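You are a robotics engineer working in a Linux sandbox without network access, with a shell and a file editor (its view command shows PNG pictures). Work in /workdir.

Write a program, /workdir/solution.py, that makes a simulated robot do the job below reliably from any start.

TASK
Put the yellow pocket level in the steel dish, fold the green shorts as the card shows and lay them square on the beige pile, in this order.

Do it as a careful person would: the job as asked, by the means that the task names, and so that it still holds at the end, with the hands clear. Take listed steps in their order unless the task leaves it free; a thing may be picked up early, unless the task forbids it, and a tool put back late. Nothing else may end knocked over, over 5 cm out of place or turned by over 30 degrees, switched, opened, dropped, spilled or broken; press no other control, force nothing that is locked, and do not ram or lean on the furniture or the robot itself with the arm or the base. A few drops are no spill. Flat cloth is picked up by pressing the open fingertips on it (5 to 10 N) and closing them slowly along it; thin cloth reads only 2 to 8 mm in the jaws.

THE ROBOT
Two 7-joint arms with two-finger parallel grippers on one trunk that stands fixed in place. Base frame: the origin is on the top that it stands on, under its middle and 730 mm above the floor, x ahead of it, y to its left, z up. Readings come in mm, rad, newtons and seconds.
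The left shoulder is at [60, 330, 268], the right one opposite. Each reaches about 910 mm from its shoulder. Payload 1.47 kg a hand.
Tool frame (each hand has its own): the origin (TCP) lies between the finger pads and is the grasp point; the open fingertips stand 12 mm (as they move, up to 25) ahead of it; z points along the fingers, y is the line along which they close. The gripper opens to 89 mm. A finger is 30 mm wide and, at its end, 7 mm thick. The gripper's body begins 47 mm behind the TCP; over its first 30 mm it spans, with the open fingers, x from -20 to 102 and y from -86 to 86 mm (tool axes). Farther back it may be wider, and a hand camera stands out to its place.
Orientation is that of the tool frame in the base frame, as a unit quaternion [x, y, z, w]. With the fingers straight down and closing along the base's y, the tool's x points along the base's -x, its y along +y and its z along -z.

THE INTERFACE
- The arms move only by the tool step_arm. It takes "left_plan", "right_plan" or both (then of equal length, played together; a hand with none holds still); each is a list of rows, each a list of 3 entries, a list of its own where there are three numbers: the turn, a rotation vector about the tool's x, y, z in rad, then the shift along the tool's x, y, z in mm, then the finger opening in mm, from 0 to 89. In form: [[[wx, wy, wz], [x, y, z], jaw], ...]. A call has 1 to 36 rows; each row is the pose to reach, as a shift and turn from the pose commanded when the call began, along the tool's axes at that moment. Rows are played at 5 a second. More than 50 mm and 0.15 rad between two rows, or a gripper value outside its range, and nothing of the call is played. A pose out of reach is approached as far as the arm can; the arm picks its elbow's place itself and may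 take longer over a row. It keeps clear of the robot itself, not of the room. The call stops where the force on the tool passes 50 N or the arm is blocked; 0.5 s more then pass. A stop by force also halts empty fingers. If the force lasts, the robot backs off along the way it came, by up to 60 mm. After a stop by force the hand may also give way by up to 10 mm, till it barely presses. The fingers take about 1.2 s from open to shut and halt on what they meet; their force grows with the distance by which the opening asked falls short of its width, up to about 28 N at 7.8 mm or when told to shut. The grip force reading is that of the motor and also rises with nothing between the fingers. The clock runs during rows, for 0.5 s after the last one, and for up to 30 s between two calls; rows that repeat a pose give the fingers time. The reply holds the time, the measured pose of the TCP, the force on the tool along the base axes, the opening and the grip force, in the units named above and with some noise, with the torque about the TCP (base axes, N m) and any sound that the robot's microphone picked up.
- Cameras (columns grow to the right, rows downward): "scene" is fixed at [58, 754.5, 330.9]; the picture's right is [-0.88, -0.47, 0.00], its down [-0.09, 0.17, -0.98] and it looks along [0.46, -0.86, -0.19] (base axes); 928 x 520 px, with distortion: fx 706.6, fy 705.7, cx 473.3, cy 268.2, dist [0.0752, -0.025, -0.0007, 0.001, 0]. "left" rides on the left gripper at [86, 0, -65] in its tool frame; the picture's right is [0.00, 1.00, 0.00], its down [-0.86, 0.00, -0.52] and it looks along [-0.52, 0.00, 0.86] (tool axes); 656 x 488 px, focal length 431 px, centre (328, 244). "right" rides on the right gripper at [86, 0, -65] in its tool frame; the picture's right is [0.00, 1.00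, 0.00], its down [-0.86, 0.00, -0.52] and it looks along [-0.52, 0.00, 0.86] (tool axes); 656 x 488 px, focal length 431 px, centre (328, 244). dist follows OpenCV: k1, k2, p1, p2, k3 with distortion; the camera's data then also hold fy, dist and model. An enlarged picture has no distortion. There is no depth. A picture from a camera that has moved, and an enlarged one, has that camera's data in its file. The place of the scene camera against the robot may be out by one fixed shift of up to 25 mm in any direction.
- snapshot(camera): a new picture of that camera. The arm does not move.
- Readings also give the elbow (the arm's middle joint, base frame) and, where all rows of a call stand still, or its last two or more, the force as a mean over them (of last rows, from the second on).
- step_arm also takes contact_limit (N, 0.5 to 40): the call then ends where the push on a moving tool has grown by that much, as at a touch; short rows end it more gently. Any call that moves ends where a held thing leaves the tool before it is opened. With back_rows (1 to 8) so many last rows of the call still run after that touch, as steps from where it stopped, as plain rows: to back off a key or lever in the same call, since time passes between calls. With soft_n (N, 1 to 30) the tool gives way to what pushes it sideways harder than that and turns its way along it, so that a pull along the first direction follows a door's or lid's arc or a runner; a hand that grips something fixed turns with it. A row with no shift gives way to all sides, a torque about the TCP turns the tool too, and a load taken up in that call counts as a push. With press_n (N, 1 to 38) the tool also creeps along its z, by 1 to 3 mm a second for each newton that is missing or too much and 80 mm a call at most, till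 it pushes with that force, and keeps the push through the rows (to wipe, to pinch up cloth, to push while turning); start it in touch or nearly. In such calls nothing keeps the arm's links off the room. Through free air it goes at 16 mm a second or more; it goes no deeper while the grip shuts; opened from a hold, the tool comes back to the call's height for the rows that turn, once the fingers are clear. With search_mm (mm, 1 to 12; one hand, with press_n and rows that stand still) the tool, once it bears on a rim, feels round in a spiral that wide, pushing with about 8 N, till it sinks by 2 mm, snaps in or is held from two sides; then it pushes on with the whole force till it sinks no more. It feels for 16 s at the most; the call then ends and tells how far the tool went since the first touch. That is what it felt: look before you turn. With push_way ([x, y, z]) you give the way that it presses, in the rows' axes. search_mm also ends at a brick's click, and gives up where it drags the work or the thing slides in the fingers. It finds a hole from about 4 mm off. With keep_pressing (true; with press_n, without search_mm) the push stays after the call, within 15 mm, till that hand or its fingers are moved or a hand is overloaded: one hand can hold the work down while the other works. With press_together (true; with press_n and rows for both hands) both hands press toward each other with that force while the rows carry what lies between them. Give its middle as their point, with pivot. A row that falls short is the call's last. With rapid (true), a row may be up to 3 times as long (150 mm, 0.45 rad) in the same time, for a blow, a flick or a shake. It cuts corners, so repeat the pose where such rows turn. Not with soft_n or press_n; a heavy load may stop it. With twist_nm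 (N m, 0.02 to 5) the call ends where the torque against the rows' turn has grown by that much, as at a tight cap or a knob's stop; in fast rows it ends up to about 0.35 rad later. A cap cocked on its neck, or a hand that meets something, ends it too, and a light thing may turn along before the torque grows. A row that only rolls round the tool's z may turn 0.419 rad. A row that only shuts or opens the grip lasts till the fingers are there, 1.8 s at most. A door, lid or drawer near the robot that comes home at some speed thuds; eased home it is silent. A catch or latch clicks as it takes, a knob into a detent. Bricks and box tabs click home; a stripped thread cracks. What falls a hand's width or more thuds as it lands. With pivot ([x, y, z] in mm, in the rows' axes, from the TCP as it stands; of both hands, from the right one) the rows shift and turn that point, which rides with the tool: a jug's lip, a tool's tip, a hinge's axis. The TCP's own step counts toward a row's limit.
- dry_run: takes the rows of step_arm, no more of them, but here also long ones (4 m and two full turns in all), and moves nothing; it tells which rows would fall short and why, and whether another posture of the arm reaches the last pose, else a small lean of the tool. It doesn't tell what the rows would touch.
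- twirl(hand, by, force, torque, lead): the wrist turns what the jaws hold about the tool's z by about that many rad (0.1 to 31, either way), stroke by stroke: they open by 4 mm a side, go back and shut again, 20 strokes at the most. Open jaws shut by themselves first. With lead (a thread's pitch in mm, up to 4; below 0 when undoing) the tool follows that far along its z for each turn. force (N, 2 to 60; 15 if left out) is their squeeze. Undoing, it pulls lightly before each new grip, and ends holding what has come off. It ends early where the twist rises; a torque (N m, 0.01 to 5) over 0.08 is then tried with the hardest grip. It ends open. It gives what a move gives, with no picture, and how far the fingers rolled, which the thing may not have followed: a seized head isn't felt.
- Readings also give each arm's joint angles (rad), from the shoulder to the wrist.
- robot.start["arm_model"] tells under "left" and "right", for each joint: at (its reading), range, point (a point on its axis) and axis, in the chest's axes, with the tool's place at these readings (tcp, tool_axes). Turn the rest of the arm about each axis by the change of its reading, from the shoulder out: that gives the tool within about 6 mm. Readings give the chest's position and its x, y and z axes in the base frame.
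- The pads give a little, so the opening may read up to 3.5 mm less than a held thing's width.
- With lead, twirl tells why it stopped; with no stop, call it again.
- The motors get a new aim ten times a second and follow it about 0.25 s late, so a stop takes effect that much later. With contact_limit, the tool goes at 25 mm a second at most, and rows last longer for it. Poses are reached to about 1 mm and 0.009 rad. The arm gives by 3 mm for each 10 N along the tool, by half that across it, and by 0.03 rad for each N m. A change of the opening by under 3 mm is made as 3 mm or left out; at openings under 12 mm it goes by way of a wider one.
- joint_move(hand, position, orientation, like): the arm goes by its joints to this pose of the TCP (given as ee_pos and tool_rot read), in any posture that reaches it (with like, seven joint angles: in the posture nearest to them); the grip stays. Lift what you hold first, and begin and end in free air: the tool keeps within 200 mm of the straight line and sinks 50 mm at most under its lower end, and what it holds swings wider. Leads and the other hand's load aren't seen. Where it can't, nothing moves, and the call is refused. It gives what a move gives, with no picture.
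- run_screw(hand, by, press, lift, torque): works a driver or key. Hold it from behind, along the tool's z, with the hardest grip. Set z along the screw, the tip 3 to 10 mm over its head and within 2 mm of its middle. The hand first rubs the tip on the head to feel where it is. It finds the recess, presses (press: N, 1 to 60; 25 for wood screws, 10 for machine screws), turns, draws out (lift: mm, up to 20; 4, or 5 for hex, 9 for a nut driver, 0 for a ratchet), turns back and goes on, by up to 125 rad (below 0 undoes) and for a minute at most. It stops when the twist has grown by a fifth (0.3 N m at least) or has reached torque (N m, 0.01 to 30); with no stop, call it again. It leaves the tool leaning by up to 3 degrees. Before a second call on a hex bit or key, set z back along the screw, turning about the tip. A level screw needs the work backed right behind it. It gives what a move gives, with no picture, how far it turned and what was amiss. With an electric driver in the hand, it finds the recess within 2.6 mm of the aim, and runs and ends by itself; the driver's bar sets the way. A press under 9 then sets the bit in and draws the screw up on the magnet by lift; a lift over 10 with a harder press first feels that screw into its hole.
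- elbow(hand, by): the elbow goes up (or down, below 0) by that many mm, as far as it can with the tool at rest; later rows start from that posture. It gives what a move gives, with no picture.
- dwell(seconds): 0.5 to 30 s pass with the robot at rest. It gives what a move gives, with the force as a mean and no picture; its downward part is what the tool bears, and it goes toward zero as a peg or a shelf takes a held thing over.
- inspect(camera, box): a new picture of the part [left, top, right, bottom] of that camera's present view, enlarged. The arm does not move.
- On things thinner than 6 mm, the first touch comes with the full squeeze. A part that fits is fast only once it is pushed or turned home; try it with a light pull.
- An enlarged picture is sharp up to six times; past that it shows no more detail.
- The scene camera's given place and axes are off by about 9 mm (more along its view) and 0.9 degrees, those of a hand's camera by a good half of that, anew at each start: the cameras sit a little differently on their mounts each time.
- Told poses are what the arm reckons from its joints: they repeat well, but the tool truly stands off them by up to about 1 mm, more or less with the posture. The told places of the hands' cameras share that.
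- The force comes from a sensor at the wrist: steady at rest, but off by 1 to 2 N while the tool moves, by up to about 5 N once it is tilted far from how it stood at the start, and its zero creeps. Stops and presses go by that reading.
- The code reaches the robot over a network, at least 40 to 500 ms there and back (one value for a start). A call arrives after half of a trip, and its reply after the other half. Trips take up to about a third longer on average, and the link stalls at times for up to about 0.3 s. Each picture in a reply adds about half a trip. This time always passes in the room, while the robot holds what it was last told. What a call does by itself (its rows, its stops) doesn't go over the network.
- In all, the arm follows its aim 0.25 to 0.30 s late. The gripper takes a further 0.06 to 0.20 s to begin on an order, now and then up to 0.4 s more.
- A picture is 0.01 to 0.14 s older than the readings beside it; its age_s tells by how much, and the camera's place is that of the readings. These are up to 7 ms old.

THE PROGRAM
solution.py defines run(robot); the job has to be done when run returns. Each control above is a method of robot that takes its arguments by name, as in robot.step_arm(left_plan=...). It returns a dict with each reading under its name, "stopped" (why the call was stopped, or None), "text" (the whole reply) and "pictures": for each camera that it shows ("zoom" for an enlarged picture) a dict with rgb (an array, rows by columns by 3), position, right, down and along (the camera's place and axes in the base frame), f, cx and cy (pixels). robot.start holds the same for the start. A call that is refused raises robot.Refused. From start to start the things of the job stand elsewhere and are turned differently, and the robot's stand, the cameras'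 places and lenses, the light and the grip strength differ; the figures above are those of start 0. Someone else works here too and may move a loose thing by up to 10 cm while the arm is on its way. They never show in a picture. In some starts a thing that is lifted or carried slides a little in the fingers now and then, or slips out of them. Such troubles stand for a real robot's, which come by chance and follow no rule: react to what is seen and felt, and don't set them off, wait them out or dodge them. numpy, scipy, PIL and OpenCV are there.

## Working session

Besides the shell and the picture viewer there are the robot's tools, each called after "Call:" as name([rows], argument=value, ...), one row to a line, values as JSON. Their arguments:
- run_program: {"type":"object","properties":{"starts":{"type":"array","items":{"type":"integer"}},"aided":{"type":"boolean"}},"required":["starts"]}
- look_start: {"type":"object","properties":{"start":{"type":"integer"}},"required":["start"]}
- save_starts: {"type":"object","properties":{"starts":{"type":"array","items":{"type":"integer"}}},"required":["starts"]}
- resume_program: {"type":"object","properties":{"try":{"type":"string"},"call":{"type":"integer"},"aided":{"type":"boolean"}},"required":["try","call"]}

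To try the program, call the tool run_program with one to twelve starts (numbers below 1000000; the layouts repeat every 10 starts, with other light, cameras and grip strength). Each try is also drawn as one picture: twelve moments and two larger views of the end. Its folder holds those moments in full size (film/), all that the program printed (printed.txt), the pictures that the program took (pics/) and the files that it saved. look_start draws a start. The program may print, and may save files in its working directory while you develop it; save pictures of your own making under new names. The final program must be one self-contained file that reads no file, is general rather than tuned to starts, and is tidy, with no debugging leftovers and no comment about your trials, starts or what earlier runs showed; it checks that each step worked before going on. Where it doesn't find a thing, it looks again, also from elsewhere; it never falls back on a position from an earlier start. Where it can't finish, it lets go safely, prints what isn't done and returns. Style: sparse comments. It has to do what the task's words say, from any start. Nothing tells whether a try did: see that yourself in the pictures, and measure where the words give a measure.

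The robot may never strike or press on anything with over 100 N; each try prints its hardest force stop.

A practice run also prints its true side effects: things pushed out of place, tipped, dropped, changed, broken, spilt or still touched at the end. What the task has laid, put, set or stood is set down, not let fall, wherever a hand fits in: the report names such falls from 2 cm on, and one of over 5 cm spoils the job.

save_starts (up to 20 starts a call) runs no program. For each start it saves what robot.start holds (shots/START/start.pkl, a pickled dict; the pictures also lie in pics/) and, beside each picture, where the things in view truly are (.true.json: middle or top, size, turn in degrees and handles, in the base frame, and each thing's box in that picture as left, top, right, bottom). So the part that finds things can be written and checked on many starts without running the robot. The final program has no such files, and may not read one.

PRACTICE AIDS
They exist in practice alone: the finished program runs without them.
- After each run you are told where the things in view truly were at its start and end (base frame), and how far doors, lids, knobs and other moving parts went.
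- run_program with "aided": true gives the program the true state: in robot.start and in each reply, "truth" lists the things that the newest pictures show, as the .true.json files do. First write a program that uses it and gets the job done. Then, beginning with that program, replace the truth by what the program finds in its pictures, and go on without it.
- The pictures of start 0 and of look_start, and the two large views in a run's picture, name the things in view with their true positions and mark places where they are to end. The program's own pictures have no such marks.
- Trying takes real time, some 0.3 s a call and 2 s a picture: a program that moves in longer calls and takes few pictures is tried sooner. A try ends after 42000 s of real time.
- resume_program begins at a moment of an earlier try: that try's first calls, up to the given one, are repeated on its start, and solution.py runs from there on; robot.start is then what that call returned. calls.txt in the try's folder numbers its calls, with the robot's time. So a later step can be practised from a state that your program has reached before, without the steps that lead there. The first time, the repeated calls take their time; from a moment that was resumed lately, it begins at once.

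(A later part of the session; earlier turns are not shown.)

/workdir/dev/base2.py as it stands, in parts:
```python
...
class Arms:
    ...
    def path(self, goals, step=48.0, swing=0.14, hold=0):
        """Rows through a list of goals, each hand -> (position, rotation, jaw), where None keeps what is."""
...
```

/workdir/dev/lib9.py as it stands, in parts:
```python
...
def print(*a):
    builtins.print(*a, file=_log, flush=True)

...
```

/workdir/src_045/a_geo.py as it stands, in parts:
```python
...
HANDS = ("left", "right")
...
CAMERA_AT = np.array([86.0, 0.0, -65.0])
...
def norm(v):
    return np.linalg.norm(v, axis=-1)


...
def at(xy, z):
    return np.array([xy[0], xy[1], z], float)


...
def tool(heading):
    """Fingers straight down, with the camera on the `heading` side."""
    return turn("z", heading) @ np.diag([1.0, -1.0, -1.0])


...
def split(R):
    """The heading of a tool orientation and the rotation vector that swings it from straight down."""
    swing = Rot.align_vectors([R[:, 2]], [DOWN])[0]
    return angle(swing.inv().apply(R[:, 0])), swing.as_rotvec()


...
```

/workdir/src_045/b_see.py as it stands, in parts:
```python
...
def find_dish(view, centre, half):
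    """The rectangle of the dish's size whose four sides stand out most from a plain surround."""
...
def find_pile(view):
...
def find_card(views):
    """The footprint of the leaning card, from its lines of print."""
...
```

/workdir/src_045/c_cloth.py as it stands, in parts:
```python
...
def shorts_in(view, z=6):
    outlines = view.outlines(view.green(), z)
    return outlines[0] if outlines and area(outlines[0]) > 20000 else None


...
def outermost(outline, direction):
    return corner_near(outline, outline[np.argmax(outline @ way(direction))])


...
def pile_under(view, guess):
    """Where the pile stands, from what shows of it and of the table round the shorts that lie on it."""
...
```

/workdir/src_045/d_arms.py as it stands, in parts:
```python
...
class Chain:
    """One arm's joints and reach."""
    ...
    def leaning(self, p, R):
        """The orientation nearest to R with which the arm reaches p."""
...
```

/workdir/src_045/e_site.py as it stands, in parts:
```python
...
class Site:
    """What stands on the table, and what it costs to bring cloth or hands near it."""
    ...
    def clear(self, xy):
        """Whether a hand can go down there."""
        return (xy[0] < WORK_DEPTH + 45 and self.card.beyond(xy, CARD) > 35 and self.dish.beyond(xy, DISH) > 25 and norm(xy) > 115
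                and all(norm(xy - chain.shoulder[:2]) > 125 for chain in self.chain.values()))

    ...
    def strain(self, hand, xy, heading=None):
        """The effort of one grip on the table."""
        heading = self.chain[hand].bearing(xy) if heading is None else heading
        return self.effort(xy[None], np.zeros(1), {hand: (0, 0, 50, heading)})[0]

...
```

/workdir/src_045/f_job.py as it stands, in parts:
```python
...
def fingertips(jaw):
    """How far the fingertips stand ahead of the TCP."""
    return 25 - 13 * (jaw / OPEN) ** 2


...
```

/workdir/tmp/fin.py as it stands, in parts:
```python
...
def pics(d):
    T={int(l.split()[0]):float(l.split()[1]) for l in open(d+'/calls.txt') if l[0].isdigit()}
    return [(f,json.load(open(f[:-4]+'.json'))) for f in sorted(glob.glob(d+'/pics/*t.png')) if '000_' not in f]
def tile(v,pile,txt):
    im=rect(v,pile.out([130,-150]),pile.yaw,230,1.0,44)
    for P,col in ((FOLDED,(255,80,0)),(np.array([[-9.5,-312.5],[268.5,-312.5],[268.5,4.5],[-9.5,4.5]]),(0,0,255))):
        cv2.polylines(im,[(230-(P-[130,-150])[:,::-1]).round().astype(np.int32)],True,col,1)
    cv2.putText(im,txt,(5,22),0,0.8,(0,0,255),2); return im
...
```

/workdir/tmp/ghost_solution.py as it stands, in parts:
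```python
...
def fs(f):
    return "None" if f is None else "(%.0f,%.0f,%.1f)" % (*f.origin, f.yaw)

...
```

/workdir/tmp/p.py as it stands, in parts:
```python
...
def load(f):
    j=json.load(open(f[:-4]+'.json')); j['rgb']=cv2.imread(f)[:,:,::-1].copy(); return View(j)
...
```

View /workdir/runs/045_start268/film.png

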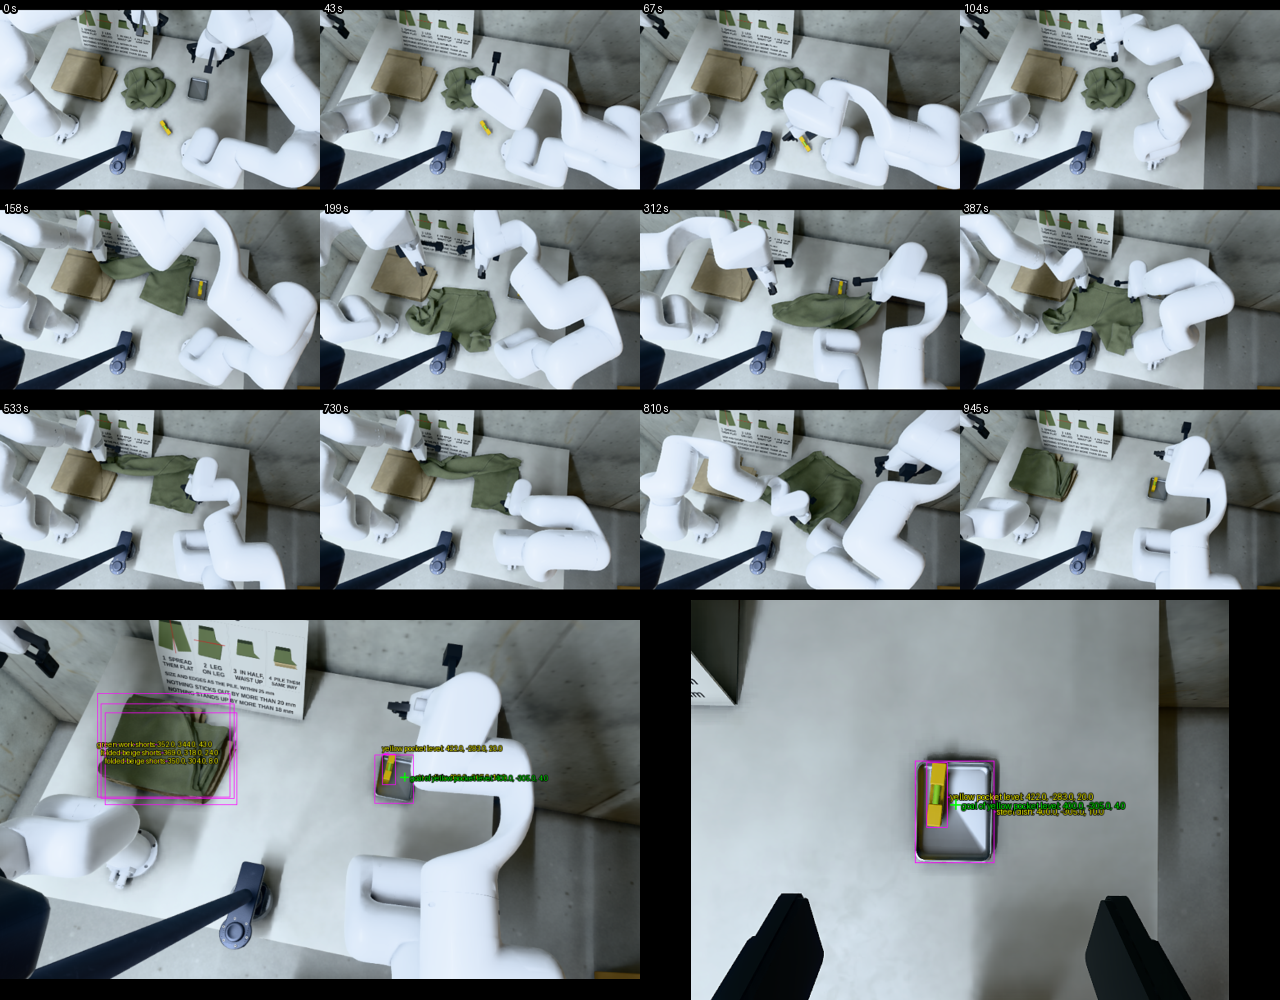

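View /workdir/runs/045_start267/film.png

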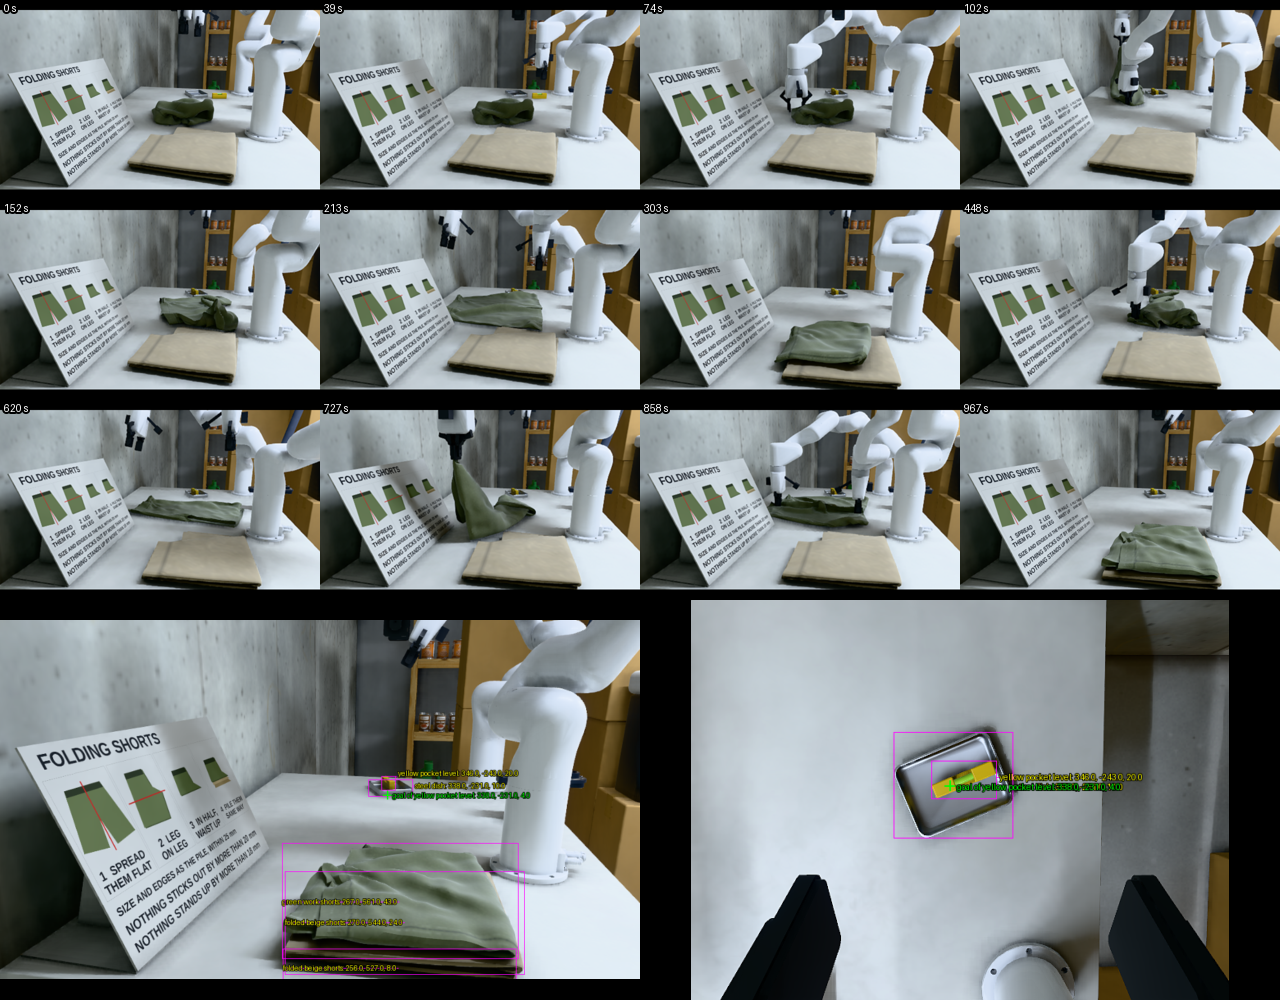

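```bash
cd /workdir; python3 tmp/fin.py 045 last 2>&1 | grep -A3 "^267\|^268" | cut -c1-170; python3 - <<'E'
exec(open('/workdir/tmp/fin.py').read().split("if __name__")[0])
import pickle
start=pickle.load(open('shots/181/start.pkl','rb'))
ch={h:Chain(start,h) for h in HANDS}
d='runs/045_start278/pics/'
v=load(d+'439_left.png'); o=shorts_in(v,6)
card=find_card([load(d+'011_left.png'),load(d+'009_left.png')]); dish=find_dish(load(d+'005_right.png'),(300,-330),330); pile=find_pile(load(d+'431_left.png'))
print(fs(card),fs(dish),fs(pile))
site=Site(ch,card,dish,pile)
for dirn in (-75,-35,-115,-165,15,105):
    c=outermost(o,dirn); print(dirn,c.point,site.clear(c.point),[round(site.strain(h,c.point),1) for h in HANDS])
j=json.load(open(d+'443_left.json'))
right,down,along=(np.array(j[k]) for k in ('right','down','along'))
Rc=np.array([[0,1,0],[-0.856,0,-0.517],[-0.517,0,0.856]])
R=np.array([right,down,along]).T@Rc
p=np.array(j['position'])-R@CAMERA_AT
print('tcp',p,'heading',split(R)[0],'lean',np.degrees(norm(split(R)[1])))
h=split(R)[0]
def lowest(R,jaw):
    tip=fingertips(jaw)
    pts=np.array([[x,s*(jaw/2+7),tip] for x in (-15,15) for s in (1,-1)])
    body=np.array([[x,y,z] for x in (-20,102) for y in (-86,86) for z in (-47,)])
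    ref=(R@np.array([0,0,tip]))[2]
    return ((pts@R.T)[:,2]-ref).min(),((body@R.T)[:,2]-ref).min()
for hand in HANDS:
  for z in (17,9,2):
    Rz=ch[hand].leaning(at(p[:2],z+fingertips(54)),tool(h))
    print(hand,z,'lean %.1f'%np.degrees(norm(split(Rz)[1])),lowest(Rz,54))
E
```

```text
267 161 pile (194,670,-3.7)
    186 proud [-11.4 -17.6  -4.2  -2.8] size [257.3 289.6] turn 2.6 miss 10.2 untidy 3.7
    192 proud [-14.  -16.7  -3.7  -4.2] size [255.3 289. ] turn 3.2 miss 10.4 untidy 4.3
267 346 pile (139,693,2.2)
    371 proud [ 19.7 -28.9 -34.3  19.1] size [258.4 300.1] turn 7.9 miss 7.5 untidy 12.3
    376 proud [ 22.7 -29.7 -34.9  19.3] size [260.8 299.6] turn 8.8 miss 7.6 untidy 12.9
267 464 pile (139,693,2.3)
    489 proud [-11.7  -2.7  12.7  -1.1] size [274.1 306.2] turn 2.7 miss 5.1 untidy -3.3
    508 proud [-8.3 -3.1 10.6 -1.2] size [275.4 305.8] turn 3.2 miss 4.6 untidy -5.4
268 445 pile (240,473,0.5)
    469 proud [  5.4 -13.8  -1.2   8.7] size [277.2 304.9] turn 1.8 miss 5.0 untidy -7.3
    487 proud [  7.3 -13.5  -1.4   8.7] size [278.8 305.2] turn 2.1 miss 4.7 untidy -7.3
269 159 pile (160,641,10.0)Traceback (most recent call last):
  File "<stdin>", line 4, in <module>
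NameError: name 'Chain' is not defined
```

```bash
cd /workdir; cat tmp/p.py; python3 - <<'E'
exec(open('/workdir/tmp/fin.py').read().split("if __name__")[0])
d='runs/045_start267/pics/'
print([os.path.basename(f)[:-4] for f,j in pics('runs/045_start267')])
pile=find_pile(load(d+'161_left.png'))
T=[]
for n in ('161','186','192','346','371','508'):
    v=load(d+n+'_left.png'); T.append(tile(v,pile,'267 '+n))
    if n not in('161','346'): print(n,fs(pile_under(v,pile)))
d='runs/045_start268/pics/'
pile=find_pile(load(d+'445_left.png'))
for n in ('469','487'): T.append(tile(load(d+n+'_left.png'),pile,'268 '+n))
cv2.imwrite('tmp/a.png',np.vstack([np.hstack(T[:4]),np.hstack(T[4:])]))
E
```

```text
log=print; V={}
import sys,json,glob,time
exec(open('/workdir/src/a_geo.py').read()); exec(open('/workdir/src/b_see.py').read()); exec(open('/workdir/src/c_cloth.py').read())
np.set_printoptions(precision=1,suppress=True,linewidth=200)
def load(f):
    j=json.load(open(f[:-4]+'.json')); j['rgb']=cv2.imread(f)[:,:,::-1].copy(); return View(j)
def survey(k):
    return [load(f) for f in sorted(glob.glob(f'/workdir/runs/010_start{20+k}/pics/0*t.png')) if '000_' not in f]
def truth(k):
    T={}
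    for t in json.load(open(f'/workdir/runs/010_start{20+k}/truth.json')):
        for e in t or []:
            if 'centre' in e or e['name'] not in T: T.setdefault(e['name'],e); T[e['name']]=e if 'centre' in e else T[e['name']]
    return T
def rect(view, centre, theta, half, mm, z=8.0):
    s = np.arange(half, -half, -mm)
    U, V = np.meshgrid(s, s, indexing="ij")
    P = np.array(centre[:2]) + U[..., None] * way(theta) + V[..., None] * way(theta + 90)
    px = view.pixel(np.dstack([P, np.full_like(U, z)])).astype(np.float32)
    return cv2.remap(view.rgb, px[..., 0], px[..., 1], cv2.INTER_LINEAR)[:,:,::-1].copy()
def fs(f): return 'None' if f is None else '(%.0f,%.0f,%.1f)'%(*f.origin,f.yaw)
['005_right', '009_left', '011_left', '014_left', '016_left', '020_right', '023_right', '025_right', '031_right', '045_right', '049_left', '055_right', '065_left', '070_left', '084_right', '089_right', '104_left', '110_right', '111_left', '129_left', '143_left', '161_left', '164_left', '186_left', '190_left', '192_left', '208_right', '212_right', '224_left', '229_left', '242_left', '247_right', '256_left', '260_left', '274_right', '278_right', '291_left', '297_right', '298_left', '314_left', '330_left', '346_left', '348_left', '371_left', '374_left', '376_left', '389_right', '393_right', '404_left', '410_left', '415_left', '416_right', '433_left', '448_left', '464_left', '466_left', '489_left', '508_left', '511_right']
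186 (139,693,2.5)
192 (140,693,2.2)
371 (147,694,1.6)
508 (139,683,3.6)
```

View /workdir/tmp/a.png

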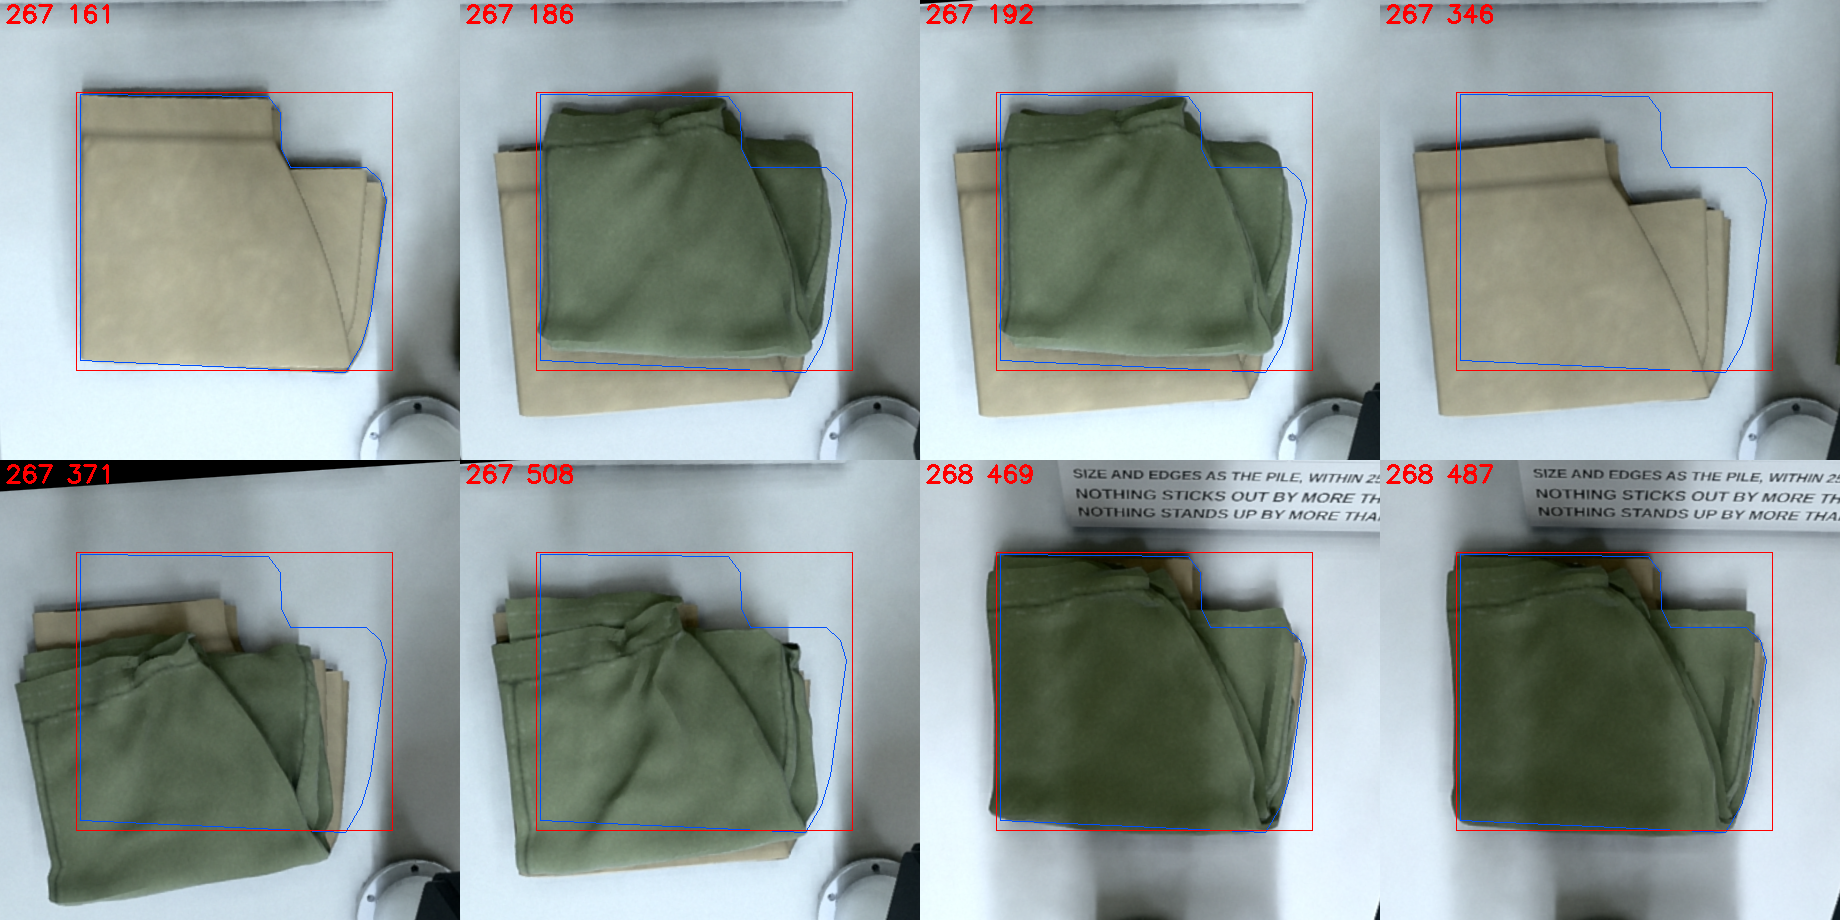

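```bash
cd /workdir; python3 - <<'E'
exec(open('/workdir/tmp/fin.py').read().split("if __name__")[0])
exec(open('src/d_arms.py').read()); exec(open('src/e_site.py').read()); exec(open('src/f_job.py').read())
import pickle
start=pickle.load(open('shots/181/start.pkl','rb'))
ch={h:Chain(start,h) for h in HANDS}
d='runs/045_start278/pics/'
v=load(d+'439_left.png'); o=shorts_in(v,6)
card=find_card([load(d+'009_left.png'),load(d+'011_left.png')]); dish=find_dish(load(d+'472_left.png'),(400,-306),330); pile=find_pile(load(d+'431_left.png'))
print(fs(card),fs(dish),fs(pile))
site=Site(ch,card,dish,pile)
for dirn in (-75,-35,-115,-165,15,105):
    c=outermost(o,dirn); print(dirn,c.point,site.clear(c.point),[round(site.strain(h,c.point),1) for h in HANDS])
j=json.load(open(d+'443_left.json'))
right,down,along=(np.array(j[k]) for k in ('right','down','along'))
Rc=np.array([[0,1,0],[-0.856,0,-0.517],[-0.517,0,0.856]])
R=np.array([right,down,along]).T@Rc
p=np.array(j['position'])-R@CAMERA_AT
print('tcp',p,'heading',split(R)[0],'lean',np.degrees(norm(split(R)[1])))
h=split(R)[0]
def lowest(R,jaw):
    tip=fingertips(jaw)
    pts=np.array([[x,s*(jaw/2+7),tip] for x in (-15,15) for s in (1,-1)])
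    body=np.array([[x,y,z] for x in (-20,102) for y in (-86,86) for z in (-47,)])
    ref=(R@np.array([0,0,tip]))[2]
    return round(((pts@R.T)[:,2]-ref).min(),1),round(((body@R.T)[:,2]-ref).min(),1)
for hand in HANDS:
  for z in (17,9,2):
    Rz=ch[hand].leaning(at(p[:2],z+fingertips(54)),tool(h))
    print(hand,z,'lean %.1f'%np.degrees(norm(split(Rz)[1])),lowest(Rz,54))
E
python3 - <<'E'
import glob,os,collections,time
R=collections.defaultdict(list)
for d in glob.glob('/workdir/runs/*_start*'):
    try:
        t=float([l for l in open(d+'/calls.txt') if l[0].isdigit()][-1].split()[1])
        R[os.path.basename(d)[:3]].append((t,os.path.getmtime(d+'/calls.txt'),os.path.getmtime(d+'/solution.py') if os.path.exists(d+'/solution.py') else 0))
    except Exception as e: pass
prev=None
for k in sorted(R):
    end=max(x[1] for x in R[k]); T=max(x[0] for x in R[k])
    print(k,len(R[k]),'maxT %.0f'%T,time.strftime('%d %H:%M',time.gmtime(end)),'' if prev is None else 'gap %.0f s ratio %.1f'%(end-prev,(end-prev)/T)); prev=end
E
```

```text
(613,193,-1.0) (398,-304,0.0) (238,475,-0.1)
-75 [ 468.  -326.3] False [np.float64(2.9), np.float64(0.0)]
-35 [ 620.5 -222.2] True [np.float64(179.6), np.float64(262.6)]
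-115 [ 418.2 -328.9] False [np.float64(1.1), np.float64(0.0)]
-165 [104.6   0.5] False [np.float64(18.0), np.float64(18.0)]
15 [ 620.5 -222.2] True [np.float64(179.6), np.float64(262.6)]
105 [321.  141.3] True [np.float64(0.0), np.float64(0.0)]
tcp [ 594.  -221.6  169.6] heading -155.34873145167236 lean 16.27296425194773
left 17 lean 13.1 (np.float64(-8.4), np.float64(39.4))
left 9 lean 13.1 (np.float64(-8.4), np.float64(39.4))
left 2 lean 13.3 (np.float64(-8.5), np.float64(38.9))
right 17 lean 0.0 (np.float64(0.0), np.float64(67.2))
right 9 lean 0.0 (np.float64(0.0), np.float64(67.2))
right 2 lean 0.0 (np.float64(0.0), np.float64(67.2))
002 1 maxT 10 01 00:00 
003 1 maxT 45 01 00:00 gap 0 s ratio 0.0
004 5 maxT 40 01 00:00 gap 0 s ratio 0.0
005 8 maxT 82 01 00:00 gap 0 s ratio 0.0
007 12 maxT 132 01 00:00 gap 0 s ratio 0.0
008 1 maxT 11 01 00:00 gap 0 s ratio 0.0
009 1 maxT 12 01 00:00 gap 0 s ratio 0.0
010 10 maxT 28 01 00:00 gap 0 s ratio 0.0
011 3 maxT 41 01 00:00 gap 0 s ratio 0.0
012 3 maxT 94 01 00:00 gap 0 s ratio 0.0
013 12 maxT 162 01 00:00 gap 0 s ratio 0.0
014 2 maxT 90 01 00:00 gap 0 s ratio 0.0
015 12 maxT 167 01 00:00 gap 0 s ratio 0.0
016 3 maxT 132 01 00:00 gap 0 s ratio 0.0
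017 12 maxT 173 01 00:00 gap 0 s ratio 0.0
018 1 maxT 164 01 00:00 gap 0 s ratio 0.0
019 12 maxT 255 01 00:00 gap 0 s ratio 0.0
020 10 maxT 263 01 00:00 gap 0 s ratio 0.0
021 2 maxT 54 01 00:00 gap 0 s ratio 0.0
022 10 maxT 240 01 00:00 gap 0 s ratio 0.0
023 12 maxT 308 01 00:00 gap 0 s ratio 0.0
024 12 maxT 346 01 00:00 gap 0 s ratio 0.0
026 12 maxT 655 01 00:00 gap 0 s ratio 0.0
028 6 maxT 383 01 00:00 gap 0 s ratio 0.0
029 12 maxT 493 01 00:00 gap 0 s ratio 0.0
030 1 maxT 54 01 00:00 gap 0 s ratio 0.0
031 1 maxT 102 01 00:00 gap 0 s ratio 0.0
033 9 maxT 111 01 00:00 gap 0 s ratio 0.0
034 1 maxT 127 01 00:00 gap 0 s ratio 0.0
035 7 maxT 339 01 00:00 gap 0 s ratio 0.0
036 12 maxT 420 01 00:00 gap 0 s ratio 0.0
037 4 maxT 465 01 00:00 gap 0 s ratio 0.0
039 12 maxT 538 01 00:00 gap 0 s ratio 0.0
041 12 maxT 514 01 00:00 gap 0 s ratio 0.0
043 12 maxT 484 01 00:00 gap 0 s ratio 0.0
044 12 maxT 1335 01 00:00 gap 0 s ratio 0.0
045 12 maxT 1347 01 00:00 gap 0 s ratio 0.0
```

```bash
cd /workdir; python3 - <<'E'
import glob,os,json
import numpy as np
for d in sorted(glob.glob('/workdir/runs/04[45]_start*')):
    C=[l.split() for l in open(d+'/calls.txt') if l[0].isdigit()]
    P=[os.path.basename(f)[:-4] for f in sorted(glob.glob(d+'/pics/*.png')) if '000_' not in f]
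    S=[i for i,c in enumerate(C) if c[3]=='snapshot']
    out=[]
    for i in range(1,len(C)):
        dt=float(C[i][1])-float(C[i-1][1])
        if dt>10.5:
            k=max(n for n,s in enumerate(S) if s<i)
            j=json.load(open(f'{d}/pics/{P[k]}.json'))
            out.append('%s+%d %s %.1f @%s'%(P[k],i-S[k],C[i][3][0],dt,np.round(j['position']).astype(int).tolist()))
    print(d[-12:],out)
E
grep -v "^[0-9]" runs/045_start278/calls.txt | head; awk 'NF>4' runs/045_start278/calls.txt | head
```

```text
044_start240 []
044_start241 ['178_left+3 s 13.2 @[526, 106, 234]']
044_start242 []
044_start243 ['178_right+2 s 18.5 @[590, 140, 235]']
044_start244 ['164_left+2 s 32.0 @[609, 138, 236]']
044_start245 ['219_left+2 s 14.4 @[628, 199, 235]', '252_left+2 s 31.8 @[385, -32, 235]', '399_left+5 s 22.2 @[344, 557, 560]']
044_start246 ['215_left+5 s 32.2 @[174, 611, 560]', '302_right+2 s 17.8 @[322, -28, 235]']
044_start247 []
044_start248 []
044_start249 ['173_left+8 s 10.9 @[327, -58, 680]']
044_start254 ['216_left+5 s 37.2 @[189, 608, 559]', '324_left+9 s 10.6 @[355, 102, 619]', '492_left+26 s 13.8 @[184, 608, 559]']
044_start258 ['093_left+2 s 18.5 @[266, 45, 235]', '299_left+11 s 17.6 @[366, 340, 556]', '346_right+9 s 20.6 @[222, -167, 232]']
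045_start260 ['334_right+2 s 27.7 @[369, -441, 236]', '334_right+5 s 17.8 @[369, -441, 236]']
045_start261 []
045_start262 []
045_start263 []
045_start264 []
045_start265 ['273_left+2 s 13.1 @[630, -20, 236]', '414_left+11 s 10.7 @[259, 78, 274]']
045_start266 []
045_start267 ['192_left+5 s 27.5 @[264, 559, 560]', '376_left+5 s 18.1 @[263, 560, 560]']
045_start268 ['133_left+8 s 28.5 @[332, 60, 235]']
045_start269 ['362_left+2 s 18.0 @[475, 225, 234]', '656_right+2 s 13.3 @[626, -107, 235]']
045_start271 []
045_start278 ['178_left+2 s 23.3 @[512, -249, 230]', '443_left+5 s 13.7 @[504, -245, 224]', '512_left+2 s 13.8 @[492, 256, 235]']
```

```bash
cd /workdir; python3 - <<'E'
exec(open('/workdir/tmp/fin.py').read().split("if __name__")[0])
Rc=np.array([[0,1,0],[-0.856,0,-0.517],[-0.517,0,0.856]])
T=[]
for f,j in pics('runs/045_start278'):
    if j['position'][2]<330:
        R=np.array([j[k] for k in ('right','down','along')]).T@Rc; p=np.array(j['position'])-R@CAMERA_AT
        n=os.path.basename(f)[:-4]
        print(n,p.round(),'heading %.0f lean %.0f'%(split(R)[0],np.degrees(norm(split(R)[1]))))
        im=cv2.resize(cv2.imread(f),(328,244)); cv2.putText(im,n,(3,18),0,0.6,(0,0,255),2); T.append(im)
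while len(T)%6: T.append(T[0]*0)
cv2.imwrite('tmp/a.png',np.vstack([np.hstack(T[i:i+6]) for i in range(0,len(T),6)]))
E
```

```text
033_right [ 144. -168.  129.] heading 45 lean 4
057_right [470. -48. 170.] heading 112 lean 0
072_left [231.  38. 170.] heading -52 lean 0
092_right [ 261. -268.  170.] heading -13 lean 0
112_right [ 405. -157.  171.] heading 115 lean 0
113_left [320. 128. 170.] heading -69 lean 0
148_left [231. -38. 210.] heading -33 lean 0
178_left [ 593. -210.  170.] heading -145 lean 14
191_right [217.  48. 169.] heading 90 lean 0
208_left [164.  -1. 170.] heading -9 lean 0
228_right [ 368. -148.  170.] heading 104 lean 0
229_left [351. 133. 171.] heading -74 lean 0
260_left [201. -61. 209.] heading -33 lean 0
345_right [ 296. -123.  169.] heading 47 lean 0
361_left [170.  60. 170.] heading -54 lean 0
379_right [ 352. -209.  168.] heading 57 lean 0
380_left [412.  95. 170.] heading -95 lean 0
414_left [188. -62. 210.] heading -34 lean 0
443_left [ 594. -222.  170.] heading -155 lean 16
492_right [212. -71. 169.] heading 98 lean 0
512_left [413. 289. 170.] heading -22 lean 0
523_right [ 314. -105.  170.] heading 58 lean 0
545_left [310.  57. 170.] heading -72 lean 0
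561_right [ 436. -210.  170.] heading 30 lean 0
580_right [ 375. -186.  169.] heading 117 lean 0
594_left [183. 160. 169.] heading -74 lean 0
616_left [171.  67. 170.] heading -102 lean 0
617_right [ 201. -214.  169.] heading 101 lean 3
650_left [207. -55. 210.] heading -32 lean 0
```

View /workdir/tmp/a.png

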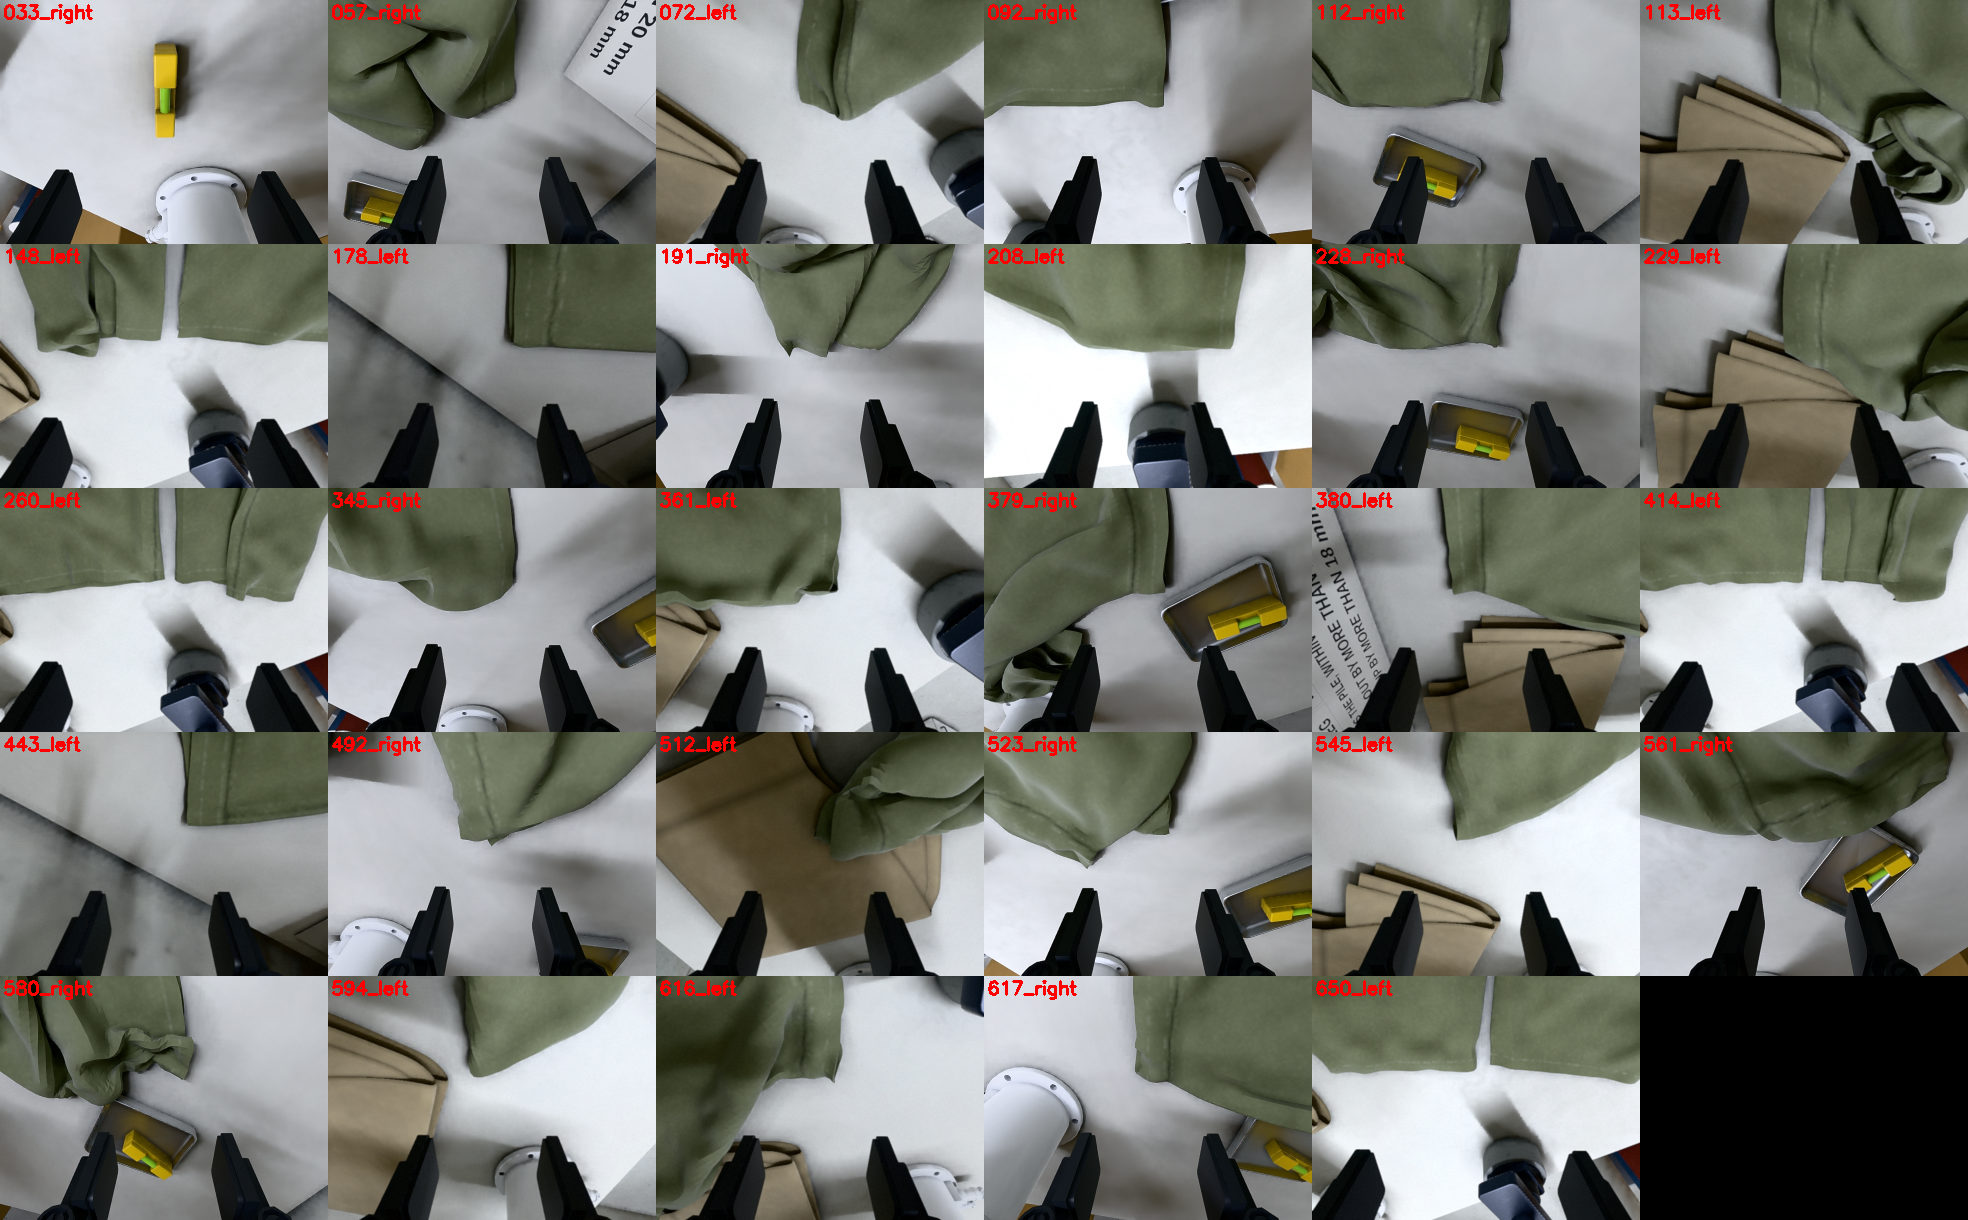

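```bash
cd /workdir; cat runs/045_start269/printed.txt; python3 - <<'E'
exec(open('/workdir/tmp/fin.py').read().split("if __name__")[0])
T=[]
for f,j in pics('runs/045_start269'):
    n=os.path.basename(f)[:-4]
    if int(n[:3])>=180 and j['position'][2]>330:
        im=cv2.resize(cv2.imread(f),(275,205)); cv2.putText(im,n+' %.0f'%j['position'][2],(3,18),0,0.6,(0,0,255),2); T.append(im)
while len(T)%7: T.append(T[0]*0)
cv2.imwrite('tmp/a.png',np.vstack([np.hstack(T[i:i+7]) for i in range(0,len(T),7)]))
E
```

```text
Setback with the shorts: the shorts don't lie neatly on the pile
Setback with the shorts: no hem corner came free
Setback with the shorts: no hem corner came free
Not done: the shorts are not folded neatly on the pile
```

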